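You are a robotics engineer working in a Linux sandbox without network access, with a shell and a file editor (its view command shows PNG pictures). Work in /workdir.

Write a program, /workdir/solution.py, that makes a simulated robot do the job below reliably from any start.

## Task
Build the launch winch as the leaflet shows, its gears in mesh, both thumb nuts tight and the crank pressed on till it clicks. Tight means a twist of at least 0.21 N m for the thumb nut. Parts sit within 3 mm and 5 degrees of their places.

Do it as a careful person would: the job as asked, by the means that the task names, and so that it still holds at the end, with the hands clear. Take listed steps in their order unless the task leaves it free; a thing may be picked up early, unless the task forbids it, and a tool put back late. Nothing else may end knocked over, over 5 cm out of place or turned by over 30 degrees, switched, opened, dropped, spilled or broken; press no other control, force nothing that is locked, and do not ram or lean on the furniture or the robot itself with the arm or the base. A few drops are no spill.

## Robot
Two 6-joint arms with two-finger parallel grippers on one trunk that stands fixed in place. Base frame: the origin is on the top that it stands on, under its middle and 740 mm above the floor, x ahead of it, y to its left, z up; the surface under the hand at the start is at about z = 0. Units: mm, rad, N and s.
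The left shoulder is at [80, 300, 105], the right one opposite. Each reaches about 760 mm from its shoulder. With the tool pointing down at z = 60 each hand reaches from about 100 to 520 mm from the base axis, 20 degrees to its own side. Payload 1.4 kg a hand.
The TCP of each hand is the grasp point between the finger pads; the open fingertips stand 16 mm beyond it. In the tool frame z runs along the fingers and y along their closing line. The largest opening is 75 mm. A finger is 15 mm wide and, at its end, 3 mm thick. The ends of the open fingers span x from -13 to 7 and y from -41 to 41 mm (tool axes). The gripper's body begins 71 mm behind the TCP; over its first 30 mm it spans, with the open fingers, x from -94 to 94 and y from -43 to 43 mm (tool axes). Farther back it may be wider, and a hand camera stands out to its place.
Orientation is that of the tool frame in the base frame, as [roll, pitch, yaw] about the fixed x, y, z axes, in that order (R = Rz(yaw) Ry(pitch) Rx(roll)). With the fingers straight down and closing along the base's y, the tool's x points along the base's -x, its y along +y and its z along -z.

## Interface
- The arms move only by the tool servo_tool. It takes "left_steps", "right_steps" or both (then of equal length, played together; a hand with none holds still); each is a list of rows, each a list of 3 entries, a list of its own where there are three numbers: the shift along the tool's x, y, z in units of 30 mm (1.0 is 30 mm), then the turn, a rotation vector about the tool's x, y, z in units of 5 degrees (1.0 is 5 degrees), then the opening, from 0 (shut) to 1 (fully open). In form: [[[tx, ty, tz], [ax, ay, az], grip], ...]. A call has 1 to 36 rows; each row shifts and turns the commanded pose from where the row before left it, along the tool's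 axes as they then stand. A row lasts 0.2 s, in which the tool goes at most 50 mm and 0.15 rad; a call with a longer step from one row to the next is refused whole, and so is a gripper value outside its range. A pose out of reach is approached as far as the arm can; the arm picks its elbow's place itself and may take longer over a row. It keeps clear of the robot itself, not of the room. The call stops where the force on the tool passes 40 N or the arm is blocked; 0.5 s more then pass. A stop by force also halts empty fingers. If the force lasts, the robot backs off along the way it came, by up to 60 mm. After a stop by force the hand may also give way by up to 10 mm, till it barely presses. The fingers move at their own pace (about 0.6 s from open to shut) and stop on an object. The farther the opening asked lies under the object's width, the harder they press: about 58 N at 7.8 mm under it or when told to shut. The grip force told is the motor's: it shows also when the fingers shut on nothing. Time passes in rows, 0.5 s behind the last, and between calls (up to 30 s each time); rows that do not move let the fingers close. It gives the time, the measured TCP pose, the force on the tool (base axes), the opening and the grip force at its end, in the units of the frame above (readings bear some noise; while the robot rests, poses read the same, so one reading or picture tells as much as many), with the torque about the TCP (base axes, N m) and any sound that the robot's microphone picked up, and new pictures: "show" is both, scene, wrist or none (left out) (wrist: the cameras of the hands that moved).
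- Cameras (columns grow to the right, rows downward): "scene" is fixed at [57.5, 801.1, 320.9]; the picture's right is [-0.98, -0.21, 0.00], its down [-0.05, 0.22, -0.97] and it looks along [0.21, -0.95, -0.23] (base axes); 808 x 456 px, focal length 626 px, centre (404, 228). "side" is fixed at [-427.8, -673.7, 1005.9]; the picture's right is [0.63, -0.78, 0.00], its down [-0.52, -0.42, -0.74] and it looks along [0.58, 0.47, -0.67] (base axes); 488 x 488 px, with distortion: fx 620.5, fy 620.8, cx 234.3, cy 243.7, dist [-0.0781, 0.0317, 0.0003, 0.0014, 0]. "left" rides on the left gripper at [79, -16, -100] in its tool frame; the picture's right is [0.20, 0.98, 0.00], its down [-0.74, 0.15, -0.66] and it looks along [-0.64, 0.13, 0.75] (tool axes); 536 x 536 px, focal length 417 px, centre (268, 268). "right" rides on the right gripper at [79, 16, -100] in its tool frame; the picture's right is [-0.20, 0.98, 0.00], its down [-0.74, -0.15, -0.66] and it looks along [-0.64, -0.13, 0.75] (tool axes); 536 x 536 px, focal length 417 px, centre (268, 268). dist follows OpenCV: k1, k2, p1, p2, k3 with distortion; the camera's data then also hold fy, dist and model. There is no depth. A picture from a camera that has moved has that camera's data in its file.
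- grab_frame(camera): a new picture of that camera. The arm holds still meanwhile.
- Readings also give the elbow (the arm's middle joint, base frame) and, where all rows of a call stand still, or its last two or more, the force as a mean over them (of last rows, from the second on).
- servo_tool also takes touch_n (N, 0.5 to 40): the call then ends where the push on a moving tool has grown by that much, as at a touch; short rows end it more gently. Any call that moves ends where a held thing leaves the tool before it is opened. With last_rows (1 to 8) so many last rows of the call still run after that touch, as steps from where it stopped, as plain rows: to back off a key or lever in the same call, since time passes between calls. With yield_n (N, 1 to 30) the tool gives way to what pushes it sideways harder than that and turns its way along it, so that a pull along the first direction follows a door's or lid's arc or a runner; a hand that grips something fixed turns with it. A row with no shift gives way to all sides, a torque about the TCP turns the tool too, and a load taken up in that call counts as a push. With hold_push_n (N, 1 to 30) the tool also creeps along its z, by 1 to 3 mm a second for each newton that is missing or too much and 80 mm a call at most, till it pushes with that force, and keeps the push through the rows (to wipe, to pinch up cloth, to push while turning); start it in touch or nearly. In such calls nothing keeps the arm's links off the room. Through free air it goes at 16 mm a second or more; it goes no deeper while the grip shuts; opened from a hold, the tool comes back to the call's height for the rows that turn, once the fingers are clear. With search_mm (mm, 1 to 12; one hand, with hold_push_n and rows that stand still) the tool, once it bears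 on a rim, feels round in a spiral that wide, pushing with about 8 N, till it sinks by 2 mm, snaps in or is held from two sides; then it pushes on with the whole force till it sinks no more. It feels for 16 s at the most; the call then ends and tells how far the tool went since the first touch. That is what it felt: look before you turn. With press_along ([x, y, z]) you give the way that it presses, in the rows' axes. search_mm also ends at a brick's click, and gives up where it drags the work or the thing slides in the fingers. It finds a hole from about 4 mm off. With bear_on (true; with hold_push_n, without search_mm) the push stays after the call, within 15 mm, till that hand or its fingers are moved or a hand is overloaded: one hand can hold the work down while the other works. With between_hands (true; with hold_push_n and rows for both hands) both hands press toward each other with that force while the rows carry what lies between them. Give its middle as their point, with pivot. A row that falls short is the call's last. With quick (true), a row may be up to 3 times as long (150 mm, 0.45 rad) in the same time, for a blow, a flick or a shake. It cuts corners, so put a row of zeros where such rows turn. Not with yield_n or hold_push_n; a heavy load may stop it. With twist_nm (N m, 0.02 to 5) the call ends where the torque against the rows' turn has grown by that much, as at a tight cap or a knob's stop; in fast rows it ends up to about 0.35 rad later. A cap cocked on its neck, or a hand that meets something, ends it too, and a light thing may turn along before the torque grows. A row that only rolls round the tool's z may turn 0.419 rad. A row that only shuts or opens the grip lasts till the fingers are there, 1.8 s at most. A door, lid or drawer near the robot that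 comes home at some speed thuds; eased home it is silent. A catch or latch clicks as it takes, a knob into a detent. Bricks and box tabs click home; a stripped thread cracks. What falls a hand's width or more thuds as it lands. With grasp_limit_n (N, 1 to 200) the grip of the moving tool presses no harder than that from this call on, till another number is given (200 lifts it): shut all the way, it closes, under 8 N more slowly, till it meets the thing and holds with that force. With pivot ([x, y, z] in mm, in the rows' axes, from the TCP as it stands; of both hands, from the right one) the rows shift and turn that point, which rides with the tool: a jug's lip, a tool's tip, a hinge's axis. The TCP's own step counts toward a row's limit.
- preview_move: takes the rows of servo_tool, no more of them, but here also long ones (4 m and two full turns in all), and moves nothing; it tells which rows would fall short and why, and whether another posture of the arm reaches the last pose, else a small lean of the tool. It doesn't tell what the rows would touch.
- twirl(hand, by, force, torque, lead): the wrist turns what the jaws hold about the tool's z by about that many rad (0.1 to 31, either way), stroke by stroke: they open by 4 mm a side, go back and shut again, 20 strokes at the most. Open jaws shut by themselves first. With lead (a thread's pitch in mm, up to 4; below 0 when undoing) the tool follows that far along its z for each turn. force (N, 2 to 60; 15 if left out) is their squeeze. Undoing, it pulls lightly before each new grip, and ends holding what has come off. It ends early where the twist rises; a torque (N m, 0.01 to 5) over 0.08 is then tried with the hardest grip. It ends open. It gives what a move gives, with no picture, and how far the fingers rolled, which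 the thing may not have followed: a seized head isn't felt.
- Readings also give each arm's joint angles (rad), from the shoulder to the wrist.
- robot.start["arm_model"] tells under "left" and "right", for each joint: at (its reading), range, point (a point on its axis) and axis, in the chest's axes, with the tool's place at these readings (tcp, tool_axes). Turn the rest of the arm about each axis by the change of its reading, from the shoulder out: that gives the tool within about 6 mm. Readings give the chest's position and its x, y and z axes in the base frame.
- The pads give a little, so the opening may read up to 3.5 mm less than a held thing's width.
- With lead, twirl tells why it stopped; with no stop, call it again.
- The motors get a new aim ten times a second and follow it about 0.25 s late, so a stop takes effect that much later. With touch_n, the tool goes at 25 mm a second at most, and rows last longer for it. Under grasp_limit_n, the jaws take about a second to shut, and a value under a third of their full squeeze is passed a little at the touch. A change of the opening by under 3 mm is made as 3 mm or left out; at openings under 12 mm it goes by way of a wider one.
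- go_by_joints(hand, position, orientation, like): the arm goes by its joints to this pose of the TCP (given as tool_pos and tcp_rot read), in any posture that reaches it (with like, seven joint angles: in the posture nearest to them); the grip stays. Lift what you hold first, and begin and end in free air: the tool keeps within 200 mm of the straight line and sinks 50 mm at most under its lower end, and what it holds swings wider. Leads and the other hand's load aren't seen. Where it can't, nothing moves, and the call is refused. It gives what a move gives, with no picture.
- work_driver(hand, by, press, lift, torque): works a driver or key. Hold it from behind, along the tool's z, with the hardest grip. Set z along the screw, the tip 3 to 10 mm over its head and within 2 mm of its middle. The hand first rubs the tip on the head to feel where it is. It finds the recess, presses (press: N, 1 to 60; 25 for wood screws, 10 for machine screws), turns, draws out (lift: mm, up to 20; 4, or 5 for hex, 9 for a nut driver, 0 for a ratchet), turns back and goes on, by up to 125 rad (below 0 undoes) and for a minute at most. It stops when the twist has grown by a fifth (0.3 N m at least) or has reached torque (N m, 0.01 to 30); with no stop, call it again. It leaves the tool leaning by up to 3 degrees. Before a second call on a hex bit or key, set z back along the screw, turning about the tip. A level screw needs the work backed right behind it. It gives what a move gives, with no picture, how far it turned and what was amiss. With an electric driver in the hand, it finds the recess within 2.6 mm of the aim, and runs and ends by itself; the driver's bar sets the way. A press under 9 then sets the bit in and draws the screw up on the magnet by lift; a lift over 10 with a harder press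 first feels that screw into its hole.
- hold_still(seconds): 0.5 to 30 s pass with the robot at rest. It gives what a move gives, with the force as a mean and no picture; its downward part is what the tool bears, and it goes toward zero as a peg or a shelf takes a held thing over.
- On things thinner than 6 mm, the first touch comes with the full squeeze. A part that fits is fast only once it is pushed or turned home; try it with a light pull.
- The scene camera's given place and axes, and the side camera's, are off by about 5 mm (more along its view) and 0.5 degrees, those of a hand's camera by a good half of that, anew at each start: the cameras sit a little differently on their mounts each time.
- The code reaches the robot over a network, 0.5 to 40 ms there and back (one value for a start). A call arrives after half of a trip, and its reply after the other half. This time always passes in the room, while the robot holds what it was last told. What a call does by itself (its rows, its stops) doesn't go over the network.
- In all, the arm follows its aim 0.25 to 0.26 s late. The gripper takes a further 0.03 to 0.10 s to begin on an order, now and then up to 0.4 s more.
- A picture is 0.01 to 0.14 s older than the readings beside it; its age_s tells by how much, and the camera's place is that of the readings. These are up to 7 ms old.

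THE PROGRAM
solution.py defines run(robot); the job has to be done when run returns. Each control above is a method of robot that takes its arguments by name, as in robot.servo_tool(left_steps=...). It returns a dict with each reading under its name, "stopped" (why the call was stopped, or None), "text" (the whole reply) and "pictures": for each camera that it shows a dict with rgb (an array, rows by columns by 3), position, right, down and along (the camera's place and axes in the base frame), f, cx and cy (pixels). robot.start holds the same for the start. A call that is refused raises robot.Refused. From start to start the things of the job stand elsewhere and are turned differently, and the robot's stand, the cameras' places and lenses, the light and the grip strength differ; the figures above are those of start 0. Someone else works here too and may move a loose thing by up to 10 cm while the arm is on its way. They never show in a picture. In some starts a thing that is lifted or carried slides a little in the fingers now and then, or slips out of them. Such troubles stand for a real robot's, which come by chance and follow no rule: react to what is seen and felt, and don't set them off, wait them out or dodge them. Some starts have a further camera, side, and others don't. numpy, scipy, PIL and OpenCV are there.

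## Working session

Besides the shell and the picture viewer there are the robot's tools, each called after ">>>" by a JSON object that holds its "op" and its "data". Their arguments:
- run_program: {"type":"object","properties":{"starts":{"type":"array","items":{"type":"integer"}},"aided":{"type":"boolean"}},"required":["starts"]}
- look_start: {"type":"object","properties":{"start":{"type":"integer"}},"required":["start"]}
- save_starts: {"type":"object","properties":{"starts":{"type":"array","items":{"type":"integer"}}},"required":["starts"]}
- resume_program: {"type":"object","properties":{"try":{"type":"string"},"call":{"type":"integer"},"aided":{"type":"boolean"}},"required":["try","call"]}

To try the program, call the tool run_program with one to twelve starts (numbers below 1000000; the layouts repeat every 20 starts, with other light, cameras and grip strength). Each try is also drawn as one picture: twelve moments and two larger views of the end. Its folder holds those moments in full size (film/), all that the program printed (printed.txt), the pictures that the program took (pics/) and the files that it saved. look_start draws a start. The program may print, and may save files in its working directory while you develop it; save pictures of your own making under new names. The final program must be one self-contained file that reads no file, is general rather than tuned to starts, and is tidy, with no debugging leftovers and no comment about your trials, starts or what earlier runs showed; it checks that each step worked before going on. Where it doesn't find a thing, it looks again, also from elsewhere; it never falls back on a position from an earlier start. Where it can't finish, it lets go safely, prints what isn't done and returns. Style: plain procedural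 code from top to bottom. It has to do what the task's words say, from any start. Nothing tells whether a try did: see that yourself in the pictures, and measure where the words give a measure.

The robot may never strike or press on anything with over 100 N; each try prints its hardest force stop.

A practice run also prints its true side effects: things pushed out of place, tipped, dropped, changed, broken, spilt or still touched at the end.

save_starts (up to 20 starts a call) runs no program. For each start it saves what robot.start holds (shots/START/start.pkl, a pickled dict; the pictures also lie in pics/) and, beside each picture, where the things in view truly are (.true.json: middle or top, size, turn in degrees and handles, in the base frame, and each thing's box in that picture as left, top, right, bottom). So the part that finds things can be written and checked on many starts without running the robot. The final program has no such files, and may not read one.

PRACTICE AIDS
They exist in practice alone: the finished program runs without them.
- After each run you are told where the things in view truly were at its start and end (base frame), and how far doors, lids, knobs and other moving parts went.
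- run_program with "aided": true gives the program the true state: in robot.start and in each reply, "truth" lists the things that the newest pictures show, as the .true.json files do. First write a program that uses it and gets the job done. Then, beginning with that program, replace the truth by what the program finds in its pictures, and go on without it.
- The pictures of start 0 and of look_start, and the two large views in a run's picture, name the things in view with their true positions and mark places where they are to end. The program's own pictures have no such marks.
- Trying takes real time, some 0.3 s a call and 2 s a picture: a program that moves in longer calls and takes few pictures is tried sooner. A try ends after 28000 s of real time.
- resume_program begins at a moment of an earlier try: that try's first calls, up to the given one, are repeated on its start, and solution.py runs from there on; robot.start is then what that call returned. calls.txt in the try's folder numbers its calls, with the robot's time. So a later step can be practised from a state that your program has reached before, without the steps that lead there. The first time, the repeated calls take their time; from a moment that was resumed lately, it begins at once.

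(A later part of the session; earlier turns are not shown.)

```bash
cd /workdir && cat vw.py; ls runs/018_start21/pics | head -8; ls -la runs/018_start21/; df -h /workdir | tail -1; cat src/g_parts.py
```

```text
# vw.py RUN call[,call...] [crop] : re-run look() offline on logged pictures and draw overlays into v/a.png
from dev import *
import sys
class Stub:
    def __init__(s,r): s.r=r
    def servo_tool(s,**k): return s.r
_logs={}
def getlog(run):
    if run not in _logs: _logs[run]=pickle.load(open(f'/workdir/runs/{run}/log.pkl','rb'))
    return _logs[run]
def restore(run,n):
    e=next(e for e in getlog(run)[1] if e['n']>=n and e['snap'])
    vars(world).update(pickle.loads(e['snap']));world.reply=e['reply'];world.robot=Stub(e['reply'])
    return world.arms[list(e['reply']['pictures'])[0]],e
def at_mark(run,n):
    _,log,marks=getlog(run);vars(world).update(pickle.loads(marks[n][1]));world.reply=[e for e in log if e['n']<=n][-1]['reply']
def rel(T):
    B = inverse(board_pose()) @ T
    return '[%.1f %.1f %.1f | %.1f %.1f yaw %.1f]' % (*B[:3, 3], *(np.arcsin(B[:2, 2]) / DEG), heading(B[:3, 0]) / DEG)
def show(run,n,crop=0,about=True,s=None,draw=True):
    arm,e=restore(run,n);v=look(arm,about and not arm.held)
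    items=things_in(v) if draw else []
    if arm.held: print(e['n'],'held %.2f'%arm.held.found,rel(held_pose(arm)))
    else: print(e['n'],v.registered,[(p.kind,round(p.merit,2),rel(p.pose)) for p in world.parts if p.view==v.number])
    im=overlay(v,items,s or (2 if crop else 1),(tool_now(arm)[:3,3]+tool_now(arm)[:3,2]*(15 if arm.held else 40),crop) if crop else None)
    cv2.putText(im,str(e['n']),(5,20),0,.7,(255,255,255),2);return im
if __name__=='__main__':
    crop=int(sys.argv[3]) if len(sys.argv)>3 else 0
    ns=[int(n) for n in sys.argv[2].split(',')]
    tile([show(sys.argv[1],n,crop,draw=len(sys.argv)<5) for n in ns],min(len(ns),3))
000_left.json
000_left.png
000_right.json
000_right.png
000_scene.json
000_scene.png
000_side.json
000_side.png
total 797396
drwxr-xr-x  4 agent agent      4096 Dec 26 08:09 .
drwxr-xr-x 48 agent agent      4096 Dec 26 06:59 ..
-rw-r--r--  1 agent agent     21419 Jan  1  1970 calls.txt
drwxr-xr-x  2 agent agent      4096 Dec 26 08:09 film
-rw-r--r--  1 agent agent   1429762 Jan  1  1970 film.png
-rw-r--r--  1 agent agent 814803110 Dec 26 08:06 log.pkl
drwxr-xr-x  2 agent agent     24576 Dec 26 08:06 pics
-rw-r--r--  1 agent agent       696 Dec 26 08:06 printed.txt
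-rw-r--r--  1 agent agent    120807 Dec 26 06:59 solution.py
-rw-r--r--  1 agent agent     94131 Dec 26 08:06 trace.txt
/dev/vda        252G   16G   66G  20% /
# ---------------------------------------------------------------- finding the parts

# The parts that a blob of each colour may belong to, and the blob's least and greatest area in square mm.
BLOBS = {'orange': (('bridge',), 900, 9000), 'blue': (('blue gear',), 400, 4500),
         'green': (('green gear',), 400, 4500), 'red': (('drum', 'crank'), 50, 4500),
         'yellow': (('nut', 'pinion'), 150, 2600), 'white': (('short spacer', 'tall spacer'), 50, 750)}
COLOUR = {kind: colour for colour, (kinds, _, _) in BLOBS.items() for kind in kinds}
# The tilts, in degrees, at which a part may lie other than upright.
TILTS = {'pinion': (98,), 'short spacer': (90, 30), 'tall spacer': (90, 30), 'bridge': (),
         'blue gear': (15, 121, 180), 'green gear': (15, 128, 180), 'drum': (15, 120, 180), 'nut': (18, 48, 90, 180)}
SURE, LIKELY = 0.82, 0.58
# The share of a part's edges that are black on black.
FAINT = {'crank': 0.12}
NEAR = 240.0


def balance_white(view):
    """Takes the mat's colour in a registered picture as this camera's grey."""
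    spots = carry(board_pose(), at_height(grid(1, 0.04) * (BOARD_HALF - 12) + BOARD_MIDDLE, BOARD_TOP))
    pixels = project(view, view.camera, spots)
    pixels = pixels[in_sight(view, pixels) & (distance_to('frame', board_pose(), spots) > 25)]
    if len(pixels) > 80:
        view.arm.grey = np.median(np.log(sample(view.rgb, pixels[None])[0] + 8), axis=0)


def paints(view):
    """Which pixels have each of the parts' colours."""
    red, green, blue = np.moveaxis(np.float32(np.log(view.rgb + 8) - view.arm.grey), 2, 0)
    warm, lime = red - green, green - blue
    light = cv2.morphologyEx(blue, cv2.MORPH_TOPHAT, np.ones((33, 33), np.uint8))
    masks = dict(blue=(warm < -0.3) & (lime < -0.35), green=(warm < -0.35) & (lime > 0.18),
                 red=(warm > 0.65) & (lime < 0.4), orange=(warm > 0.45) & (lime > 0.55),
                 yellow=(warm < 0.5) & (warm > -0.1) & (lime > 0.68),
                 white=(light > 0.25) & (blue > 0) & (np.abs(warm) < 0.13) & (np.abs(lime) < 0.2),
                 grey=(np.abs(warm) < 0.25) & (np.abs(lime) < 0.3),
                 black=(green < -0.7) & (np.abs(warm) < 0.3) & (np.abs(lime) < 0.35))
    return {colour: mask & ~view.mask for colour, mask in masks.items()}


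def silhouette(view, kind, T):
    mask = np.zeros(view.size, np.uint8)
    for p in solids(kind):
        points = carry(T, np.vstack([at_height(outline(p)[::2], height) for height in (p.low, p.high)]))
        if carry(inverse(view.camera), points)[:, 2].min() > 10:
            fill(mask, hull(project(view, view.camera, points)))
    return mask > 0


def grown(mask, by):
    return cv2.dilate(np.uint8(mask), np.ones((2 * by + 1, 2 * by + 1), np.uint8)) > 0


def covered_by(view, things):
    return np.any([view.mask] + [grown(silhouette(view, kind, T), 2) for kind, T in things if kind != 'frame'], axis=0)


def robot_mask(view):
    """Where the trunk, the arms' feet and the other arm are in a picture."""
    balls = [(*point, 60) for point in np.linspace((0, 0, 10), (-150, 0, 450), 12)]
    for arm in world.arms.values():
        tool, links, _ = chain(arm, joints_now(arm))
        corners = [links[0] * [1, 1, 0], *links[1:3 if arm is view.arm else None]]
        balls += [(*point, 48) for a, b in zip(corners, corners[1:]) for point in np.linspace(a, b, 8)]
        if arm is not view.arm:
            balls += [(*carry(tool, ball[:3]), ball[3] + 12) for ball in moving_balls(arm, opening_of(arm))[::3]]
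    mask = np.zeros(view.size, np.uint8)
    for *point, radius in balls:
        depth = carry(inverse(view.camera), point)[2]
        if depth > 1.5 * radius:
            cv2.circle(mask, np.int32(project(view, view.camera, point)).tolist(), int(radius * view.focal / depth), 1, -1)
    return mask > 0


def colour_match(view, kind, T, hidden):
    """The share of a part that has its colour, less the share of its surroundings that has it."""
    if kind not in COLOUR:
        return 1.0
    shape, paint = silhouette(view, kind, T), view.paints[COLOUR[kind]]
    halo = grown(shape, 5) & ~grown(shape, 2)
    if kind == 'crank':
        paint = paint | view.paints['black'] & shape
    inside, outside = ((paint & area & ~hidden).sum() / max((area & ~hidden).sum(), 20) for area in (shape, halo))
    if COLOUR[kind] == 'white':
        points = part_balls(kind, T)[:, :3]
        top = 0.8 * points[points[:, 2] > points[:, 2].max() - 3] + 0.2 * carry(T, middle_of(kind))
        top[:, 2] += 0.1 * np.ptp(points[:, 2])
        inside = sample(np.float32(paint), project(view, view.camera, top)[None]).mean()
    if kind == 'bridge':
        yellow_ring = project(view, view.camera, carry(T, at_height(outline(ring(9.4, 0, (0, HOLES[0]))), 8)))
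        red_ring = project(view, view.camera, carry(T, at_height(outline(ring(9.4, 0, (0, HOLES[3]))), 8)))
        inside -= 0.6 * sample(np.float32(paint & ~hidden), yellow_ring[None]).mean() + sample(np.float32(view.paints['yellow']), red_ring[None]).mean()
    return inside - 2 * outside


def middle_of(kind):
    return np.array([0, 0, max(p.high for p in solids(kind)) / 2])


def place_of(part):
    return carry(part.pose, middle_of(part.kind))


def is_level(T):
    return abs(T[2, 2]) > np.cos(4 * DEG)


def laid(view, kind, T):
    """The pose slid along the line of sight till the part rests on what is under it."""
    ray = unit(carry(T, middle_of(kind)) - view.camera[:3, 3])
    points = part_balls(kind, T)[:, :3]
    slides = np.arange(-80.0, 120.0, 4.0)
    for _ in range(2):
        moved = points + slides[:, None, None] * ray
        first = slides[np.argmax((moved[..., 2] - support_at(kind, moved)).min(1) < 0.5)]
        slides = first + np.arange(-4.0, 0.1, 0.25)
    return shifted(T, first * ray)


def support_at(kind, points):
    """The height of what may bear a part at these points."""
    x, y, _ = np.moveaxis(np.abs(carry(inverse(board_pose()), points) - (BRIDGE_REST if kind == 'bridge' else 0)), -1, 0)
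    if kind == 'bridge':
        return ground_at(points) + (x < 20) * (y < 90) * (BRIDGE_REST[2] - BOARD_TOP)
    return ground_at(points) + (x < 35) * (y < 119) * (PLATE_TOP - BOARD_TOP)


def rests(kind):
    """The ways in which a part may lie, in lots, the likeliest lot first."""
    step = 15 if kind in ('crank', 'bridge', 'pinion') else 30
    headings = [spin(Z, yaw) for yaw in np.arange(0, 360, step) * DEG]
    if kind == 'crank':
        return [[turn @ spin(Y, 12 * DEG) @ spin(X, roll * DEG) for turn in headings for roll in (92, -92)] + headings,
                [turn @ spin(Y, -40 * DEG) @ spin(X, np.pi) for turn in headings]]
    level = headings if kind == 'bridge' else headings[:1]
    return [level, [turn @ spin(Y, tilt * DEG) for tilt in TILTS[kind] for turn in (headings if tilt < 180 else level)]]


def footprint(view, mask):
    """A mask's middle on the ground, and a complex number whose angle is twice its heading and whose size tells how slim it is."""
    spots = on_level(view, np.argwhere(mask[::2, ::2])[:, ::-1] * 2, 20)
    middle = spots.mean(0)
    around = (spots - middle) @ [1, 1j, 0]
    return middle, (around ** 2).sum() / (np.abs(around) ** 2 + 1e-9).sum()


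def guesses_at(view, kind, turns, blob, hidden):
    """A part in the likeliest of these orientations, on the ground where its colour covers a blob."""
    pixel, (middle, slimness), guesses = np.argwhere(blob).mean(0)[::-1], footprint(view, blob), []
    all_painted = kind != 'crank' and COLOUR[kind] != 'white'
    for turn in turns:
        anchor = np.array([KNOB, 0, 29]) if kind == 'crank' else middle_of(kind) * (1 if all_painted or not is_level(turn) else 1.8)
        spot = on_level(view, pixel, BOARD_TOP + carry(turn, anchor)[2] - part_balls(kind, turn)[:, 2].min())
        T = laid(view, kind, pose(spot) @ turn @ pose(-anchor))
        overlap = colour_match(view, kind, T, hidden) if kind == 'crank' else 0.0
        for _ in range(3 * all_painted):
            shape = silhouette(view, kind, T) & ~hidden
            overlap = (shape & blob).sum() / (shape | blob).sum()
            if overlap < 0.15:
                break
            at, slim = footprint(view, shape)
            swing = np.angle(slimness / slim) / 2 * (abs(slimness) > 0.7 and (kind == 'bridge' or not is_level(turn)))
            T = laid(view, kind, shifted(turned_about(T, at, np.clip(swing, -0.1, 0.1) * Z), middle - at))
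        guesses.append((overlap, T))
    guesses.sort(key=lambda guess: -guess[0])
    poses = [T for _, T in guesses[:6 if all_painted else 20 if kind == 'crank' else None]]
    if kind == 'bridge' and poses:
        return [poses[0] @ spin(Z, turn) @ pose(along * Y) for turn in (0, np.pi) for along in range(-100, 101, 5)]
    return poses


def in_own_axes(T, spread):
    """The covariance, in a pose's own axes, for shifts and turns of this spread along the base's."""
    R = np.kron(np.eye(2), T[:3, :3])
    return R.T @ np.diag(np.square(spread)) @ R


def teeth_of(kind):
    return [p.teeth for p in SHAPES[kind] if p.teeth]


def matched(view, kind, poses, others, reach):
    """These poses, each shifted to where its edges show best; the best first."""
    trials = []
    for T in poses:
        points, ways = visible_edges(view, view.camera, kind, T, others)
        if len(points) > 12:
            score, moved = best_shift(view, inverse(view.camera) @ T, points, ways, reach, max(1.0, reach / 6))
            trials.append((score, shifted(T, carry(view.camera @ moved, middle_of(kind)) - carry(T, middle_of(kind)))))
    return [T for _, T in sorted(trials, key=lambda trial: -trial[0])]


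def fit_part(view, kind, T, doubt, others, centre=None):
    """Fits a part's edges, trying each way that its teeth may stand. Gives its pose and the share of edges found."""
    def sights(at):
        return [(view, view.camera, *visible_edges(view, view.camera, kind, at, others))]

    teeth = teeth_of(kind)
    rounds = [np.arange(-2, 3) / 5 / teeth[0], np.arange(-3, 4) / 28][:len(teeth)] if teeth else [np.zeros(1)]
    centre, found = T if centre is None else centre, 0.0
    for turns, reach, reaches in zip(rounds, (2, 0), ((4, 3, 2, 2), (2, 2))):
        for start in matched(view, kind, [T @ spin(Z, 2 * np.pi * turn) for turn in turns], others, reach)[:1]:
            turn = spin(Z, offset(centre, start)[5] if teeth else 0)
            R = np.kron(np.eye(2), turn[:3, :3])
            centre, doubt = centre @ turn, R.T @ doubt @ R
            T, _, found = fit_edges(sights, start, doubt, reaches, centre)
    return T, found


def share_shown(view, kind, T, others):
    """How much of a part is in the picture and not hidden."""
    points = part_balls(kind, T)[:, :3]
    shown = in_sight(view, project(view, view.camera, points))
    for other, at in others:
        shown &= ~hidden_by(other, at, view.camera[:3, 3], points + 1.5 * Z, 0.5)
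    return shown.mean()


def steady(kind, T, others):
    """Whether a part's weight lies over the points where it touches something."""
    points = part_balls(kind, T)[:, :3]
    gaps = np.min([points[:, 2] - support_at(kind, points)] + [distance_to(other, at, points) for other, at in others], axis=0)
    feet = points[gaps < max(gaps.min(), 0) + 3.5, :2]
    return cv2.pointPolygonTest(hull(feet), tuple(points[:, :2].mean(0)), True) > -5


def oddness(view, kind, T, others, hidden):
    """What speaks against a fitted part: a wrong colour, little of it in sight, no support, something in its place."""
    lying = laid(view, kind, T)
    core = 0.7 * part_balls(kind, T)[:, :3] + 0.3 * carry(T, middle_of(kind))
    built = [('frame', board_pose())] + [(part.kind, part.pose) for part in world.parts if part.fixed]
    return (0.8 * max(0.65 - colour_match(view, kind, T, hidden), 0)
            + 0.7 * max((0.3 if kind == 'bridge' else 0.6) - share_shown(view, kind, T, others), 0)
            + 0.02 * min(abs(T[2, 3] - lying[2, 3]), 6) + 0.04 * (T[2, 2] < np.cos(4 * DEG)) + 0.12 * (not steady(kind, lying, others))
            + 0.3 * any(distance_to(other, at, core).min() < -3 for other, at in built))


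def fit_lying(view, kind, poses, others, hidden, reach):
    """The best of these guesses for a part on the ground, fitted: its merit, kind and pose."""
    fits, (height, lean) = [(0.0, kind, None)], (1.5, 0.3 * DEG) if view.registered else (3.5, 1.0 * DEG)
    for T in matched(view, kind, poses, others, reach)[:3]:
        for rank, tilt in enumerate((lean,) if is_level(T) else (2 * DEG, 8 * DEG, 8 * DEG)):
            lying = laid(view, kind, aligned(T, np.sign(T[2, 2]) * Z) if is_level(T) else T)
            T, found = fit_part(view, kind, lying, in_own_axes(lying, (4, 4, height, tilt, tilt, 8 * DEG)), others)
            if found > 0.4:
                fits.append((found + FAINT.get(kind, 0) - oddness(view, kind, T, others, hidden) - 0.015 * rank, kind, T))
    return max(fits, key=lambda fit: fit[0])


def fit_blob(view, kinds, blob, others, hidden):
    """The part that best explains a blob of colour: its merit, kind and pose."""
    pixel = np.argwhere(blob).mean(0)[::-1]
    distance = np.linalg.norm(on_level(view, pixel, 20) - view.camera[:3, 3])
    known = [part for part in world.parts + [new_part('bridge', board_pose() @ pose(BRIDGE_REST))]
             if not part.fixed and (silhouette(view, part.kind, part.pose) & blob).any()]
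    cut = (grown(blob, 2) & view.mask).any() or blob[[0, -1]].any() or blob[:, [0, -1]].any()
    thorough = not cut or distance < NEAR or kinds[0] == 'bridge'
    fits = []
    for lot in (None, 0, 1)[:3 if thorough else 2]:
        for kind in kinds:
            poses = ([part.pose for part in known if part.kind == kind] if lot is None
                     else guesses_at(view, kind, rests(kind)[lot], blob, hidden))
            fits.append(fit_lying(view, kind, poses, others, hidden, 6 * view.focal / distance))
        best = max(fits, key=lambda fit: fit[0])
        if best[0] > (SURE if thorough else LIKELY) and (lot is not None or COLOUR[kinds[0]] != 'white'):
            break
    return best


def within_bounds(view, spot, distance, margin):
    """Whether a spot is near enough to the camera, and not on the leaflet or beyond the board's surroundings."""
    return np.linalg.norm(spot - view.camera[:3, 3]) < distance and room_in_bounds(pose(spot)[None], np.zeros((1, 4)))[0] > margin


def blobs_of(view, colour, taken):
    """The blobs of a colour that are of a part's size, near enough, and not explained yet."""
    kinds, least, most = BLOBS[colour]
    paint = cv2.morphologyEx(np.uint8(view.paints[colour]), cv2.MORPH_CLOSE, np.ones((3, 3), np.uint8))
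    count, labels, stats, pixels = cv2.connectedComponentsWithStats(paint)
    for label in np.argsort(-stats[1:, cv2.CC_STAT_AREA]) + 1:
        spot = on_level(view, pixels[label], 20)
        away, size = spot - view.camera[:3, 3], stats[label, cv2.CC_STAT_AREA]
        area = size * ((away @ view.camera[:3, 2]) / view.focal) ** 2 * (unit(away) @ view.camera[:3, 2])
        if size > 40 and least < area < most and within_bounds(view, spot, 450, -12) and taken[labels == label].mean() < 0.6:
            yield labels == label, area


def new_part(kind, T, merit=LIKELY, view=0, distance=500.0):
    """A loose part, with how well, in which picture and from how far it was seen."""
    return SimpleNamespace(kind=kind, pose=T, fixed=False, step=None, merit=merit, view=view, distance=distance)


def note_part(view, merit, kind, T):
    """Enters a find in the list of parts, unless it was seen better before."""
    find = new_part(kind, T, merit, view.number, np.linalg.norm(carry(T, middle_of(kind)) - view.camera[:3, 3]))
    same = [part for part in world.parts if not part.fixed and COLOUR.get(part.kind) == COLOUR.get(kind)
            and np.linalg.norm(place_of(part) - place_of(find)) < (60 if kind == 'bridge' else 18)]
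    if not same:
        world.parts.append(find)
    elif find.distance < NEAR or find.merit - find.distance / 1000 > same[0].merit - same[0].distance / 1000:
        vars(same[0]).update(vars(find))
    else:
        same[0].view = view.number


def loose_parts(kind):
    return [part for part in world.parts if part.kind == kind and not part.fixed]


def forget(part):
    world.parts = [other for other in world.parts if other is not part]


def plainly_shown(view, part):
    """Whether a part's place is in the picture, near, and not hidden."""
    share = share_shown(view, part.kind, part.pose, things_in(view, but=part))
    return share > (0.4 if part.kind == 'bridge' else 0.8) and np.linalg.norm(place_of(part) - view.camera[:3, 3]) < 330


def see_parts(view):
    """Brings the list of loose parts up to date with a picture."""
    taken = robot_mask(view)
    for colour, (kinds, _, _) in BLOBS.items():
        loose = [part for part in world.parts if not part.fixed and part.kind in kinds]
        others = [(kind, T) for kind, T in things_in(view) if not any(T is part.pose for part in loose)]
        hidden = covered_by(view, others) | frame_marks(view)
        explained = taken | hidden
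        for blob, area in blobs_of(view, colour, explained):
            fitting = [kind for kind in kinds if colour != 'red' or (kind == 'drum') == (area > 450)]
            merit, kind, T = fit_blob(view, fitting, blob, others, hidden)
            if merit > LIKELY:
                note_part(view, merit, kind, T)
                explained |= grown(silhouette(view, kind, T), 3)
        for part in loose:
            if part.view != view.number and plainly_shown(view, part):
                nearer = np.linalg.norm(place_of(part) - view.camera[:3, 3]) < part.distance
                if colour_match(view, part.kind, part.pose, hidden) < 0.15 or nearer and part.merit < 0.7:
                    forget(part)


def frame_marks(view):
    """Where the frame's rings, posts and label are in a picture."""
    mask = np.zeros(view.size, np.uint8)
    marks = [prism(15, PLATE_TOP, PLATE_TOP, (0, y)) for y in HOLES[::3]] + [prism(9, PLATE_TOP, STUD_TOP, (0, y)) for y in POSTS]
    for p in marks + [prism(0.5, BOARD_TOP + 3, PLATE_TOP - 2, (-36, 0), (0, 55))]:
        points = carry(board_pose(), np.vstack([at_height(outline(p), height) for height in (p.low, p.high)]))
        if carry(inverse(view.camera), points)[:, 2].min() > 10:
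            fill(mask, hull(project(view, view.camera, points)))
    return mask > 0


def stands_at(view, kind, T, others, play=0.6):
    """Fits a part that should stand at this pose, held at its foot. Gives its pose and its merit."""
    T, found = fit_part(view, kind, T, np.diag(np.r_[play, play, 1.5, 2 * DEG, 2 * DEG, 8 * DEG] ** 2), others)
    return T, found + FAINT.get(kind, 0) - 0.8 * max(0.5 - colour_match(view, kind, T, covered_by(view, others)), 0)


def check_place(view, part):
    """Whether a fitted part shows in its place; if so, its pose is updated."""
    T, merit = stands_at(view, part.kind, part.pose, things_in(view, but=part))
    good = merit > 0.55 and abs(T[2, 3] - part.pose[2, 3]) < (4.0 if part.kind in ('nut', 'crank') else 2.5)
    if good:
        part.pose, part.merit = T, merit
    return good


def see_axles(view):
    """Checks the holes of the rack for axles."""
    for at in RACK:
        T = board_pose() @ pose((*at, BOARD_TOP))
        there = [part for part in loose_parts('axle') if np.linalg.norm(place_of(part) - carry(T, middle_of('axle'))) < 8]
        part = there[0] if there else new_part('axle', T)
        distance = np.linalg.norm(place_of(part) - view.camera[:3, 3])
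        others = things_in(view, but=part)
        shown, every = visible_edges(view, view.camera, 'axle', T, others)[0], edges_of('axle', T, view.camera[:3, 3])[0]
        if distance < 300 and len(shown) > 0.4 * len(every):
            T, merit = stands_at(view, 'axle', T, others, 0.6 if view.registered else 2.0)
            if merit > 0.7:
                note_part(view, merit, 'axle', T)
            elif merit < 0.4 and view.registered:
                forget(part)


def in_rack(part):
    return is_level(part.pose) and min(np.linalg.norm(carry(inverse(board_pose()), place_of(part))[:2] - RACK, axis=1)) < 8


def grey_bars(view, free):
    """Where bars of an axle's size, streaked lengthwise, show on the ground: middles and headings, the clearest first."""
    middle = on_level(view, view.centre, 20)
    pixels = project(view, view.camera, middle + at_height(grid(250, 1), 0).reshape(501, 501, 3))
    free = sample(np.float32(free), pixels) * in_sight(view, pixels)
    level, finds = np.dstack([sample(view.tones.mean(2), pixels), free]), []
    for yaw in np.arange(0, 180, 6):
        turn = cv2.getRotationMatrix2D((250, 250), float(yaw), 1)
        tones, free = cv2.split(cv2.warpAffine(level, turn, (501, 501)))
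        free = cv2.erode(free, np.ones((3, 9)))
        across, along = (np.abs(cv2.blur(np.gradient(tones, axis=axis), (9, 1))) for axis in (0, 1))
        streaks = np.clip((across - 2 * along - 0.03) / 0.15, 0, 1) * free
        inner, outer = (cv2.blur(streaks, size) / np.maximum(cv2.blur(free, size), 0.6) for size in ((64, 11), (96, 27)))
        score = inner - 0.9 * outer
        for row, column in np.argwhere((score == cv2.dilate(score, np.ones((21, 41)))) & (score > 0.2)):
            x, y = cv2.invertAffineTransform(turn) @ (column, row, 1) - 250
            finds.append((score[row, column], middle + (x, y, 0), yaw * DEG))
    bars = []
    for _, spot, yaw in sorted(finds, key=lambda find: -find[0]):
        if all(np.linalg.norm(spot - other) > 25 for other, _ in bars) and within_bounds(view, spot, 380, 10):
            bars.append((spot, yaw))
    return bars


def rod_likeness(view, T, hidden):
    """How much more an axle's shading changes past its ends than along it."""
    across = unit(np.cross(T[:3, 2], T[:3, 3] - view.camera[:3, 3]))
    along = np.arange(-14, 85, 2)
    pixels = project(view, view.camera, T[:3, 3] + along[:, None, None] * T[:3, 2] + np.arange(-4, 5)[:, None] * across)
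    tones, free = sample(view.tones, pixels), (in_sight(view, pixels) & (sample(np.float32(hidden), pixels) == 0)).all(1)
    body, ends = free & (np.abs(along - 35) < 32), [free & (along < -4), free & (along > 74)]
    if body.sum() < 14 or not any(end.any() for end in ends):
        return 0.0
    change = np.sqrt(((tones - np.median(tones[body], axis=0)) ** 2).mean((1, 2)))
    past = [np.median(change[end]) for end in ends if end.any()]
    return min(past) / (np.percentile(change[body], 75) + 0.1) * len(past) / 2


def see_stray_axles(view):
    """Looks for axles that lie or stand outside the rack."""
    lying = [part for part in loose_parts('axle') if not in_rack(part)]
    others = [(kind, T) for kind, T in things_in(view) if not any(T is part.pose for part in lying)]
    hidden = covered_by(view, others) | frame_marks(view) | robot_mask(view)
    guesses = [[part.pose] for part in lying]
    for spot, yaw in grey_bars(view, view.paints['grey'] & ~hidden)[:5]:
        turns = [pose(spot) @ spin(Z, yaw) @ spin(Y, tilt * DEG) for tilt in (90, 74, 106)]
        guesses += [[laid(view, 'axle', turn @ pose((0, 0, along - 35))) for along in range(-20, 21, 4)] for turn in turns]
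        away = unit((spot - view.camera[:3, 3]) * [1, 1, 0])
        if abs(wrapped(heading(away) - yaw, np.pi)) < 10 * DEG:
            guesses.append([laid(view, 'axle', pose(spot - back * away)) for back in range(0, 70, 4)])
    fits = [fit_lying(view, 'axle', poses, others, hidden, 8) for poses in guesses]
    fits = [(merit - 0.3 * max(1.1 - rod_likeness(view, T, hidden), 0), T) for merit, _, T in fits if merit > LIKELY]
    for merit, T in sorted(fits, key=lambda fit: -fit[0]):
        if merit > 0.65 and hidden[silhouette(view, 'axle', T)].mean() < 0.5:
            note_part(view, merit, 'axle', T)
            hidden |= grown(silhouette(view, 'axle', T), 3)
```

```bash
cd /workdir && cat src/i_plan.py
```

```text
# ---------------------------------------------------------------- planning a carry

ANY_WAY, LENGTHWISE = np.arange(0, 360, 15) * DEG, np.array([0, 180]) * DEG


def grip(width, height, beyond, at=0.0, turn=None, headings=ANY_WAY):
    """A place to hold a part by: its width, its axes in the part's, and how far beyond the TCP it lies."""
    return SimpleNamespace(width=width, frame=pose((at, 0, height), 0 * Z if turn is None else turn), beyond=beyond,
                           headings=headings, flat=turn is not None)


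GRIPS = {
    'axle': [grip(10, 52, 5), grip(10, 60, 11), grip(10, 42, 11)],
    'pinion': [grip(15.8, 50, 5), grip(10, 75, 11), grip(15.8, 45, 11)],
    'short spacer': [grip(18, 6.3, 11.5)],
    'tall spacer': [grip(18, 11, 8)],
    'blue gear': [grip(16, 33, 5), grip(16, 38, 9)],
    'green gear': [grip(16, 28, 7.5), grip(16, 31, 10)],
    'drum': [grip(38.2, 25.6, 7), grip(38.2, 25.6, 10), grip(30.2, 16, 9)],
    'bridge': [grip(26, 4, beyond, turn=Z * np.pi / 2, headings=LENGTHWISE) for beyond in (8, 11)],
    'nut': [grip(27, 9.4, 9.5)],
    'crank': [grip(21.4, 11, 8, headings=LENGTHWISE), grip(12.8, 29.5, 11, KNOB),
              *[grip(17, 8.5, 9, turn=X * side * np.pi / 2, headings=LENGTHWISE) for side in (1, -1)]],
}
LEANS, BEST_LEAN = range(-176, 181, 8), 8 * DEG
EITHER_WAY_UP = ('axle', 'short spacer', 'tall spacer')
# From what tilt, in degrees, a part surely settles on its foot when it is let go.
SETTLES = {'blue gear': 48, 'green gear': 52, 'drum': 48, 'nut': 20, 'short spacer': 35, 'tall spacer': 14, 'crank': 10}
GAP, HOVER = 7.0, 24.0
# Beyond these leans the camera shows badly where a part is that is being fitted, which costs so much.
CLEAR_LEANS, UNCLEAR = (-27 * DEG, 46 * DEG), 20.0


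def make_goal(T, entry, headings=ANY_WAY, period=0.0, swings=(0,)):
    """Where a part is to go, how far above that it starts to engage, and how it may be turned there.

    headings are turns about its own axis, swings about the upright. If its heading matters,
    period tells after what angle it fits again.
    """
    turns = [inverse(T) @ turned_about(T, T[:3, 3], swing * Z) @ spin(Z, angle) for swing in swings for angle in headings]
    return SimpleNamespace(at=inverse(board_pose()) @ T, entry=entry, turns=np.array(turns), period=period)


def goal_pose(goal):
    return board_pose() @ goal.at


def plain_pose(part):
    """A part's pose without the turn about its own axis, where that doesn't matter for a grasp."""
    if part.kind in ('bridge', 'crank') or part.pose[2, 2] < -0.9:
        return part.pose
    return aligned(pose(part.pose[:3, 3]), part.pose[:3, 2])


def lean_of(tools):
    return np.arctan2(-tools[..., 2, 0], -tools[..., 2, 2])


def way_out(tools):
    """The direction nearest to straight up in which the open fingers can leave a part."""
    closing = tools[..., :3, 1]
    return unit(Z - closing * closing[..., 2:])


def moved_out(tools, distance):
    tools = tools.copy()
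    tools[..., :3, 3] += distance * way_out(tools)
    return tools


def tips_lack(arm, tools, opening, things):
    """How much higher these tool poses have to be for the fingertips to clear what is under them."""
    tips = hand_balls(arm, opening)[:24]
    return np.maximum(1.2 - np.minimum(room_over_ground(tools, tips), room_from(things, tools, tips)), 0)


def awkwardness(arm, stages, opening, things):
    """A cost for each of many tool poses, taken through these stages; inf where out of reach or blocked."""
    balls = hand_balls(arm, opening)
    tips, rest = balls[balls[:, 2] > 8], balls[balls[:, 2] <= 8]
    joints = [readings_for(arm, tools) for tools in stages]
    slack = np.min([leeway(arm, each) for each in joints], axis=0)
    costs = np.where(slack > JOINT_MARGIN, 0.15 / np.maximum(slack, 0.01), np.inf)
    room, guard = np.full((2, len(costs)), 30.0)
    for tools, each in zip(stages, joints):
        live = np.isfinite(costs)
        if live.any():
            at = tools[live]
            room[live] = np.min([room[live], room_from(things, at, rest), room_over_ground(at, rest),
                                 room_in_bounds(at, rest) + 8], axis=0)
            guard[live] = np.minimum(guard[live], room_from_robot(arm, each[live], opening))
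            touching = np.minimum(room_from(things, at, tips), room_over_ground(at, tips)) < 0.2
            costs[np.flatnonzero(live)[touching | (room[live] < 2.5) | (guard[live] < TIGHTEST)]] = np.inf
    costs += sum(setback(arm, tools) for tools in (stages[0], stages[-1])) + np.maximum(20 - guard, 0) ** 2 / 200
    return costs + 6 / np.maximum(room, 1) + np.abs(lean_of(stages[0]) - BEST_LEAN) / (32 * DEG) + 3 * np.abs(stages[0][:, 2, 1])


def best_place(arm, in_hand, width, goal, things):
    """The cost and the tool's pose for the best way to bring a part, held like this, to its goal."""
    tools = goal_pose(goal) @ goal.turns @ inverse(in_hand)
    tools = tools[(np.abs(tools[:, 2, 1]) < 0.35) & (tools[:, 2, 2] < (0 if goal.entry else -0.55))]
    if not len(tools):
        return np.inf, None
    lack = np.minimum(tips_lack(arm, tools, width + GAP, things), 4.0)
    stages = [shifted(tools, up * Z) for up in np.linspace(0, goal.entry + HOVER, 3 + int(goal.entry / 20))]
    stages[0][:, 2, 3] += lack
    costs = awkwardness(arm, stages, width + GAP, things) + lack / 2
    costs += UNCLEAR * (goal.entry > 0) * ((lean_of(tools) < CLEAR_LEANS[0]) | (lean_of(tools) > CLEAR_LEANS[1]))
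    lens = SimpleNamespace(**vars(arm.lens))
    lens.mask = hand_mask(lens, arm, width)
    marks = carry(board_pose(), edges_of('frame', np.eye(4), 500 * Z)[0][::4])
    for i in np.flatnonzero(costs < costs.min() + 2):
        camera = shifted(tools[i], goal.entry * Z) @ camera_mount(arm)
        near = np.linalg.norm(marks - camera[:3, 3], axis=1) < 300
        costs[i] += 20 / (10 + (in_sight(lens, project(lens, camera, marks)) & near).sum())
    return costs.min(), tools[costs.argmin()]


def best_carry(part, goal, arms=None, but=None):
    """The easiest way for one hand to take a part to its goal, or None."""
    things, plain, best = obstacles(but or part), plain_pose(part), None
    options = [(abs(lean * DEG - BEST_LEAN) / (16 * DEG) * is_level(plain) + 0.6 * min(rank, 1), rank, lean, hold)
               for lean in LEANS for rank, hold in enumerate(GRIPS[part.kind])]
    for least, rank, lean, hold in sorted(options, key=lambda option: option[0]):
        if best and best.cost < least + 0.9:
            break
        tools = plain @ hold.frame @ np.array([tool_turn(yaw, lean * DEG) for yaw in hold.headings]) @ pose(-hold.beyond * Z)
        tools = tools[(tools[:, 2, 2] < -0.5) & (np.abs(tools[:, 2, 1]) < 0.5)]
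        for arm in (arms or world.arms.values()) if len(tools) else ():
            lack = tips_lack(arm, tools, hold.width + 2 * GAP, things)
            picks = moved_out(tools, lack[:, None])
            fitting = (lack < 3.5) & (room_from([(part.kind, plain)], picks, hand_balls(arm, hold.width + 3)) > 0.5)
            if not fitting.any():
                continue
            picks, lack = picks[fitting], lack[fitting]
            costs = awkwardness(arm, [moved_out(picks, up) for up in (0, 18, 40)], hold.width + 2 * GAP, things)
            alike = picks[:, :3, 0] @ tool_now(arm)[:3, 0]
            sight = np.linspace((0, 0, hold.beyond, 0), (*arm.mount[:3, 3] - 40 * Z, 0), 14)[2:-3]
            costs += np.maximum(2 - room_from(things, picks, sight) / 8, 0)
            costs += 0.6 * min(rank, 1) + lack / 4 + 0.2 * (1 - alike) - 0.7 * (alike > np.cos(6 * DEG))
            for i in np.argsort(costs)[:3 if part.kind in ('crank', 'bridge') else 1]:
                if costs[i] < (best.cost if best else np.inf):
                    cost = costs[i] + best_place(arm, inverse(picks[i]) @ plain, hold.width, goal, things)[0]
                    if cost < (best.cost if best else np.inf):
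                        best = SimpleNamespace(cost=cost, arm=arm, tool=picks[i], pose=part.pose, hold=hold, goal=goal)
    return best


def plan_carry(part, goal, arms=None, but=None):
    """The best carry; a lying part whose ends are alike is taken to lie whichever way round suits better."""
    plan = best_carry(part, goal, arms, but)
    if part.kind in EITHER_WAY_UP and abs(part.pose[2, 2]) < 0.7:
        twin = new_part(part.kind, part.pose @ pose(2 * middle_of(part.kind), np.pi * X))
        other = best_carry(twin, goal, arms, but or part)
        if other and (not plan or other.cost < plan.cost):
            plan = other
    return plan


def free_spots(part):
    """Spots on the mat where a part has room round it."""
    spots = np.array([board_pose() @ pose((*xy, BOARD_TOP)) for xy in BOARD_MIDDLE + grid(300, 20)
                      if (np.abs(xy - BOARD_MIDDLE) < BOARD_HALF - 45).all()])
    girth = max(p.radius for p in solids(part.kind)) if part.pose[2, 2] > 0.5 else 30
    return spots[room_from(obstacles(but=part), spots, np.array([[0, 0, 8, girth], [0, 0, 40, girth]])) > 22, :3, 3]


def resting(kind, turn, spot):
    """A part in this orientation with its middle over a spot that it rests on."""
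    T = pose(-carry(turn, middle_of(kind))) @ turn
    return shifted(T, spot - part_balls(kind, T)[:, 2].min() * Z)


def bridge_rest():
    return make_goal(board_pose() @ pose(BRIDGE_REST), 0, (0,), 2 * np.pi)


def standing_stops(kind, spot):
    """Goals for standing a part on a spot: upright, or so little tilted that it settles."""
    stops = [make_goal(pose(spot), 0)]
    if kind in SETTLES:
        headings = np.array([-105, -90, -75, 75, 90, 105]) * DEG if kind == 'crank' else ANY_WAY
        stops.append(make_goal(resting(kind, spin(Y, SETTLES[kind] * DEG), spot), 0, headings, swings=ANY_WAY[::2]))
    return stops


def lying_stops(part, spot, outward):
    """Goals for laying a part on a spot so that it points another way, or for rolling it off its head."""
    turn = pose(turn=turn_of(plain_pose(part)))
    if turn[2, 2] < -0.8 and part.kind != 'crank':
        return [make_goal(resting(part.kind, spin(Y, TILTS[part.kind][-2] * DEG), spot), 0, swings=ANY_WAY[::2])]
    return [make_goal(resting(part.kind, spin(Z, outward + way - heading(turn[:3, 2])) @ turn, spot), 0,
                      (0,) if part.kind == 'crank' else ANY_WAY) for way in (0, np.pi)]


def cheapest(plans):
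    return min(filter(None, plans), key=lambda plan: plan.cost, default=None)


def relay_spots(part, goal):
    """Free spots that are handy between a part and its goal, well apart, the handiest first."""
    def reach(point):
        return np.array([np.linalg.norm((point - arm.points[0])[:2]) for arm in world.arms.values()])

    def stretch(spot):
        ends = place_of(part), goal_pose(goal)[:3, 3]
        return sum(np.maximum(reach(spot), reach(end)).min() + 0.3 * abs(reach(spot)[reach(end).argmin()] - 320)
                   for end in ends) + 0.1 * np.linalg.norm(spot - ends[0])

    spots = []
    for spot in sorted(free_spots(part), key=stretch):
        if len(spots) < 8 and all(np.linalg.norm(spot - other) > 55 for other in spots):
            spots.append(spot)
    return spots


def best_relay(part, goal):
    """A carry to a free spot from where the part can go on to its goal or is nearer to that; or None."""
    def via(first, onward, otherwise):
        first.cost = first.cost / 2 + (onward.cost if onward else otherwise)
        return first

    if part.kind == 'bridge':
        return plan_carry(part, bridge_rest())
    spots, relays = relay_spots(part, goal), []
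    for rank, spot in enumerate(spots if part.kind != 'axle' else ()):
        first = cheapest(plan_carry(part, stop) for stop in standing_stops(part.kind, spot))
        if first:
            relays.append(via(first, plan_carry(new_part(part.kind, pose(spot)), goal, but=part), 60 + rank))
        if rank > 0 and any(relay.cost < UNCLEAR for relay in relays):
            return cheapest(relays)
    for rank, spot in enumerate(spots if part.pose[2, 2] < 0.7 else ()):
        foot = min((arm.points[0] for arm in world.arms.values()), key=lambda point: np.linalg.norm(point - spot))
        for stop in lying_stops(part, spot, heading(spot - foot)):
            first, there = plan_carry(part, stop), new_part(part.kind, goal_pose(stop))
            onward = [goal] if part.kind == 'axle' else standing_stops(part.kind, spot)
            if first:
                relays.append(via(first, cheapest(plan_carry(there, each, but=part) for each in onward), 70 + rank))
        if rank > 0 and any(relay.cost < 50 for relay in relays):
            break
    return cheapest(relays)
```

```bash
cd /workdir && ls runs/018_start21/pics | sed -n '9,16p'; grep -n "wrist" runs/018_start21/calls.txt | head -3; head -8 runs/018_start21/calls.txt; cat dev.py; cat runs/018_start21/printed.txt; grep -n "STEP\|  !" runs/018_start21/trace.txt | cut -c1-120
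```

```text
004_left.json
004_left.png
006_left.json
006_left.png
009_left.json
009_left.png
013_right.json
013_right.png
1 3.3 s servo_tool
2 6.9 s servo_tool
3 7.6 s servo_tool
4 10.6 s servo_tool
5 11.3 s servo_tool
6 15.4 s servo_tool
7 16.2 s servo_tool
8 23.4 s servo_tool
import glob,pickle,os,json,time
for _f in sorted(glob.glob('/workdir/src/[a-y]*.py')): exec(compile(open(_f).read(),_f,'exec'))
np.set_printoptions(suppress=True,linewidth=200,precision=2)
def init(start,board=None):
    world.reply=start;world.parts=[];world.pictures=0;world.board_found=board is not None
    world.state=np.zeros(2*ARM_STATES+4);world.doubt=np.diag(np.r_[ARM_DOUBT,ARM_DOUBT,30,30,.5,5*DEG]**2)
    if board is not None: world.state[-4:-2]=board
    world.arms={h:make_arm(start,h) for h in HANDS}
def overlay(view,items,s=2,crop=None,rot=True,raw=None):
    im=cv2.resize(np.uint8(np.clip(view.tones**2-4,0,255))[:,:,::-1],None,fx=s,fy=s,interpolation=cv2.INTER_CUBIC)
    for kind,T in items:
        P,W=visible_edges(view,view.camera,kind,T,[o for o in items if o[1] is not T])
        for x,y in (project(view,view.camera,carry(T,P))+.5)*s-.5:
            cv2.circle(im,(int(x*8),int(y*8)),7,(255,0,255) if 'green' in kind else (0,255,0),-1,cv2.LINE_AA,3)
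    if crop is not None:
        c=(project(view,view.camera,np.array(crop[0],float))+.5)*s;im=cv2.getRectSubPix(im,(crop[1],crop[1]),tuple(c))
    return np.ascontiguousarray(im[::-1,::-1]) if rot else im
def tile(ims,cols,name='v/a.png'):
    ims=list(ims)
    while len(ims)%cols: ims.append(ims[0]*0)
    cv2.imwrite(name,np.vstack([np.hstack(ims[i:i+cols]) for i in range(0,len(ims),cols)]))
Trying again: the fingers met something over the part.
Trying again: the crank is not where it was.
Trying again: the crank is not where it was.
Trying again: the crank is not where it was.
Trying again: the crank is not where it was.
Trying again: the crank is not where it was.
Trying again: the crank is not where it was.
Trying again: no crank is to be found.
st):
  File "solution.py", line 2479, in run
    job()
    ~~~^^
  File "solution.py", line 2501, in job
    persist(do_step, step)
    ~~~~~~~^^^^^^^^^^^^^^^
  File "solution.py", line 2363, in persist
    raise Trouble('there were too many mishaps')
<run_path>.Trouble: there were too many mishaps

real 4041 calls 920 clock 2254
47:#34 === STEP axle 17.0
86:#63 === STEP axle -23.0
133:#100 === STEP axle -63.0
170:#127 === STEP pinion 57.0
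232:#179 === STEP short spacer -23.0
270:#207 === STEP tall spacer -63.0
307:#234 === STEP blue gear 17.0
351:#268 === STEP green gear -23.0
389:#296 === STEP drum -63.0
428:#325 === STEP bridge 0
466:#353 === STEP nut 105.0
578:#469 === STEP nut -105.0
697:#595 === STEP crank 57.0
765:#619   ! pick_up the fingers met something over the part
766:#619   ! set_in the fingers met something over the part
767:#619   ! do_step the fingers met something over the part
830:#649   ! pick_up the crank is not where it was
831:#649   ! set_in the crank is not where it was
832:#649   ! do_step the crank is not where it was
866:#683   ! pick_up the crank is not where it was
867:#683   ! set_in the crank is not where it was
868:#683   ! do_step the crank is not where it was
912:#726   ! pick_up the crank is not where it was
913:#726   ! set_in the crank is not where it was
914:#726   ! do_step the crank is not where it was
921:#734   ! pick_up the crank is not where it was
922:#734   ! set_in the crank is not where it was
923:#734   ! do_step the crank is not where it was
1008:#797   ! pick_up the crank is not where it was
1009:#797   ! set_in the crank is not where it was
1010:#797   ! do_step the crank is not where it was
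1061:#849   ! pick_up the crank is not where it was
1062:#849   ! set_in the crank is not where it was
1063:#849   ! do_step the crank is not where it was
1131:#920   ! set_in no crank is to be found
1132:#920   ! do_step no crank is to be found
```

```bash
cd /workdir && cat runs/018_start24/printed.txt; ./tr 018_start24 95 210 130 | grep -v "feel\|glide" | head -90
```

```text
Trying again: the pinion is not where it was.
Trying again: the arm was stopped: stopped in row 11 (right hand): the held thing left the tool; the commanded pose is now the measured one.
Trying again: the pinion is not where it was.
Trying again: the pinion is not where it was.
Trying again: the pinion is not where it was.
Trying again: the pinion is not where it was.
Trying again: the pinion is not where it was.
Trying again: the pinion is not to be seen in the fingers.
st):
  File "solution.py", line 2479, in run
    job()
    ~~~^^
  File "solution.py", line 2501, in job
    persist(do_step, step)
    ~~~~~~~^^^^^^^^^^^^^^^
  File "solution.py", line 2363, in persist
    raise Trouble('there were too many mishaps')
<run_path>.Trouble: there were too many mishaps

real 736 calls 208 clock 441
#95 follow l [-60.9 250.9 105.7 | 8.1 -13.5 yaw 120.3] miss 4.2 F[1.3 -0.4 -0.5] w39.7
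#96 look l pic 39 reg tool [-59.8 252.5 109.7 | 8.3 -13.3 yaw 120.5]
#96 plan axle [-59.9 250.0 8.6 | 0.1 -0.1 yaw -0.1] left cost 2.1 lean 16
#101 opening 0 F[-0.7 -0.5 0.7] w8.6
#102 look l pic 40 reg held 0.79 [-60.0 249.9 9.1 | -0.1 0.2 yaw -0.1]
#105 follow l [-0.5 -61.7 107.0 | 4.3 -15.4 yaw 105.6] miss 3.0 F[0.1 0.6 0.4] w8.6
#106 look l pic 41 reg held 0.59 [-1.6 -64.4 51.7 | 0.1 0.0 yaw -15.5]
#108 look l pic 42 reg held 0.78 [-3.1 -59.1 35.6 | 0.8 -1.5 yaw -15.3]
#110 look l pic 43 reg held 0.74 [0.3 -62.6 34.6 | -0.0 0.2 yaw -15.2]
#112 look l pic 44 reg held 0.64 [0.8 -62.9 31.4 | -0.1 0.2 yaw -15.1]
#114 look l pic 45 reg held 0.67 [2.9 -65.4 34.2 | -0.6 0.9 yaw -15.1]
#116 look l pic 46 reg held 0.73 [0.9 -61.6 29.8 | -0.2 -0.4 yaw -15.2]
#118 look l pic 47 reg held 0.73 [1.0 -61.7 29.8 | -0.1 -0.3 yaw -15.1]
#120 look l pic 48 reg held 0.77 [1.3 -62.5 29.6 | -0.2 -0.3 yaw -15.2]
#122 look l pic 49 reg held 0.76 [0.0 -60.5 26.4 | 0.2 -0.7 yaw -15.1]
#124 look l pic 50 reg held 0.65 [-0.2 -62.8 19.1 | 0.2 -0.3 yaw -15.2]
#126 look l pic 51 reg held 0.78 [0.6 -65.4 13.7 | -1.0 3.1 yaw -15.2]
#128 opening 17.0 F[1.2 -2.3 0.6] w16.8
#130 look l pic 52 reg tool [-0.7 -64.5 97.7 | 4.6 -16.9 yaw 105.2]
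#130 check axle True 0.74 [-0.1 -63.1 12.8 | -0.1 0.1 yaw -15.2]
#130 === STEP pinion 57.0
#130 plan pinion [-166.9 282.9 0.3 | 0.1 0.1 yaw -0.6] right cost 4.2 lean 40
#131 follow l [-73.2 551.3 185.0 | 7.6 9.2 yaw -129.6] miss 5.6 F[0. 0.9 0.2] w16.8
#132 follow r [-163.0 277.0 123.7 | -19.1 33.6 yaw -59.8] miss 6.8 F[-1.4 0.9 -0.1] w39.7
#133 look r pic 53 NOREG tool [-168.0 274.2 127.4 | -18.8 33.2 yaw -59.8]
#133 ! pick_up the pinion is not where it was
#133 ! set_in the pinion is not where it was
#133 ! do_step the pinion is not where it was
#134 follow r [-153.4 202.4 140.0 | 3.3 19.7 yaw -62.9] miss 8.1 F[0.6 2. -0.1] w74.5
#135 look r pic 54 reg tool [-153.5 207.1 137.0 | 2.4 20.4 yaw -61.9]
#135 plan pinion [-167.5 281.2 1.5 | 0.2 0.1 yaw 0.2] right cost 5.1 lean 40
#136 follow r [-167.0 274.3 124.9 | -0.4 39.9 yaw -89.8] miss 7.7 F[0.6 2.4 0.2] w39.7
#137 look r pic 55 reg tool [-166.2 267.9 120.4 | 0.4 38.7 yaw -89.4]
#137 plan pinion [-167.5 280.6 2.0 | 0.6 -0.0 yaw -0.4] right cost 4.1 lean 40
#143 opening 0 F[-0.3 0.7 1.2] w8.4
#144 look r pic 56 reg held 0.87 [-167.0 279.5 2.1 | 0.6 0.1 yaw -0.1]
#147 ! follow the arm was stopped: stopped in row 11 (right hand): the held thing left the tool; the commanded pose is now the mea
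#147 ! bring the arm was stopped: stopped in row 11 (right hand): the held thing left the tool; the commanded pose is now the meas
#147 ! set_in the arm was stopped: stopped in row 11 (right hand): the held thing left the tool; the commanded pose is now the mea
#147 ! do_step the arm was stopped: stopped in row 11 (right hand): the held thing left the tool; the commanded pose is now the me
#148 opening 7.0 F[1.2 0.3 0.4] w6.1
#149 follow r [-64.7 43.8 145.0 | 0.0 0.0 yaw -84.6] miss 2.8 F[-1. -2. -0.7] w75.0
#150 look r pic 57 reg tool [-67.1 47.3 144.3 | -0.2 0.5 yaw -86.0]
#150 plan pinion [-65.4 209.3 8.3 | -0.0 0.0 yaw 14.4] left cost 1.6 lean 16
#151 follow r [-69.6 -431.9 185.0 | 7.7 -9.2 yaw 130.0] miss 7.9 F[0.8 -0.4 0.6] w75.0
#152 follow l [-66.4 208.4 103.1 | 11.3 11.2 yaw -135.0] miss 2.2 F[0.5 -0.7 1.1] w45.8
#153 look l pic 58 reg tool [-69.3 210.6 102.8 | 10.6 11.3 yaw -134.8]
#153 ! pick_up the pinion is not where it was
#153 ! set_in the pinion is not where it was
#153 ! do_step the pinion is not where it was
#156 follow l [-32.4 193.3 210.0 | 11.5 -9.5 yaw -115.2] miss 3.0 F[-0.2 0.1 -0.9] w74.8
#157 look l pic 59 reg tool [-31.4 194.9 210.4 | 12.0 -8.9 yaw -115.4]
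#157 plan pinion [-66.5 194.0 7.7 | 0.1 0.1 yaw 5.5] left cost 2.1 lean 8
#158 follow l [-67.0 193.9 102.7 | 7.6 2.0 yaw -164.6] miss 4.5 F[0.6 -0.2 1. ] w45.8
#159 look l pic 60 reg tool [-69.6 192.3 104.0 | 6.8 1.6 yaw -162.9]
#159 ! pick_up the pinion is not where it was
#159 ! set_in the pinion is not where it was
#159 ! do_step the pinion is not where it was
#162 follow l [-100.7 134.7 210.1 | 7.6 -12.9 yaw -134.9] miss 3.2 F[-0.8 0.1 -0.5] w74.8
#163 look l pic 61 reg tool [-99.2 136.9 208.7 | 7.9 -12.2 yaw -135.7]
#163 plan pinion [-60.4 197.3 7.5 | 0.0 0.0 yaw 12.1] left cost 2.0 lean 8
#164 follow l [-61.1 197.5 102.5 | 7.7 -2.0 yaw 165.6] miss 6.2 F[-1.4 -1.5 0.3] w45.8
#165 look l pic 62 reg tool [-67.0 195.8 105.2 | 7.0 -2.6 yaw 166.4]
#165 ! pick_up the pinion is not where it was
#165 ! set_in the pinion is not where it was
#165 ! do_step the pinion is not where it was
#168 follow l [-101.2 134.3 210.1 | 7.6 -12.9 yaw -134.9] miss 3.4 F[1. 0.1 0.9] w74.8
#169 look l pic 63 reg tool [-97.9 136.3 209.7 | 7.9 -12.2 yaw -135.1]
#170 follow l [-32.6 193.4 210.1 | 11.5 -9.4 yaw -114.8] miss 1.2 F[0.1 0.2 0.4] w74.8
#171 look l pic 64 reg tool [-33.6 192.5 210.2 | 11.4 -9.3 yaw -115.0]
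#171 plan pinion [-66.4 194.0 7.8 | 0.1 0.1 yaw 5.4] left cost 2.2 lean 8
#172 follow l [-66.7 194.6 102.8 | 5.6 -5.7 yaw 135.6] miss 4.3 F[0.2 -0.5 0.7] w45.8
#173 look l pic 65 reg tool [-70.2 194.5 104.1 | 5.0 -6.4 yaw 136.6]
#173 ! pick_up the pinion is not where it was
#173 ! set_in the pinion is not where it was
#173 ! do_step the pinion is not where it was
#176 follow l [-100.7 134.8 210.1 | 7.6 -12.9 yaw -168.8] miss 2.3 F[-0.6 -0.1 -1.7] w74.8
#177 look l pic 66 reg tool [-100.8 135.1 208.8 | 7.8 -12.1 yaw -169.4]
#177 plan pinion [-58.1 194.8 7.8 | 0.1 0.1 yaw 12.8] left cost 2.1 lean 8
#178 follow l [-58.1 195.6 102.7 | 2.1 -7.8 yaw 105.7] miss 4.0 F[-0.2 0.5 -0.1] w45.8
#179 look l pic 67 reg tool [-62.6 197.1 102.9 | 1.6 -7.4 yaw 106.2]
#179 ! pick_up the pinion is not where it was
#179 ! set_in the pinion is not where it was
#179 ! do_step the pinion is not where it was
#182 follow l [-101.2 134.2 210.1 | 7.6 -12.9 yaw -134.9] miss 2.1 F[0.4 -0.2 -0.4] w74.8
#183 look l pic 68 reg tool [-102.2 133.4 211.2 | 7.1 -13.4 yaw -135.7]
#183 plan pinion [-61.0 197.4 7.8 | 0.0 0.1 yaw 11.9] left cost 2.4 lean 8
#184 follow l [-60.7 198.1 102.8 | -2.0 -7.8 yaw 75.6] miss 4.0 F[-0.2 -1.1 0. ] w45.8
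#185 look l pic 69 reg tool [-62.6 202.3 102.9 | -1.9 -6.9 yaw 76.5]
#185 plan pinion [-67.5 182.5 9.6 | 0.1 -0.0 yaw 5.6] left cost 1.3 lean 8
```

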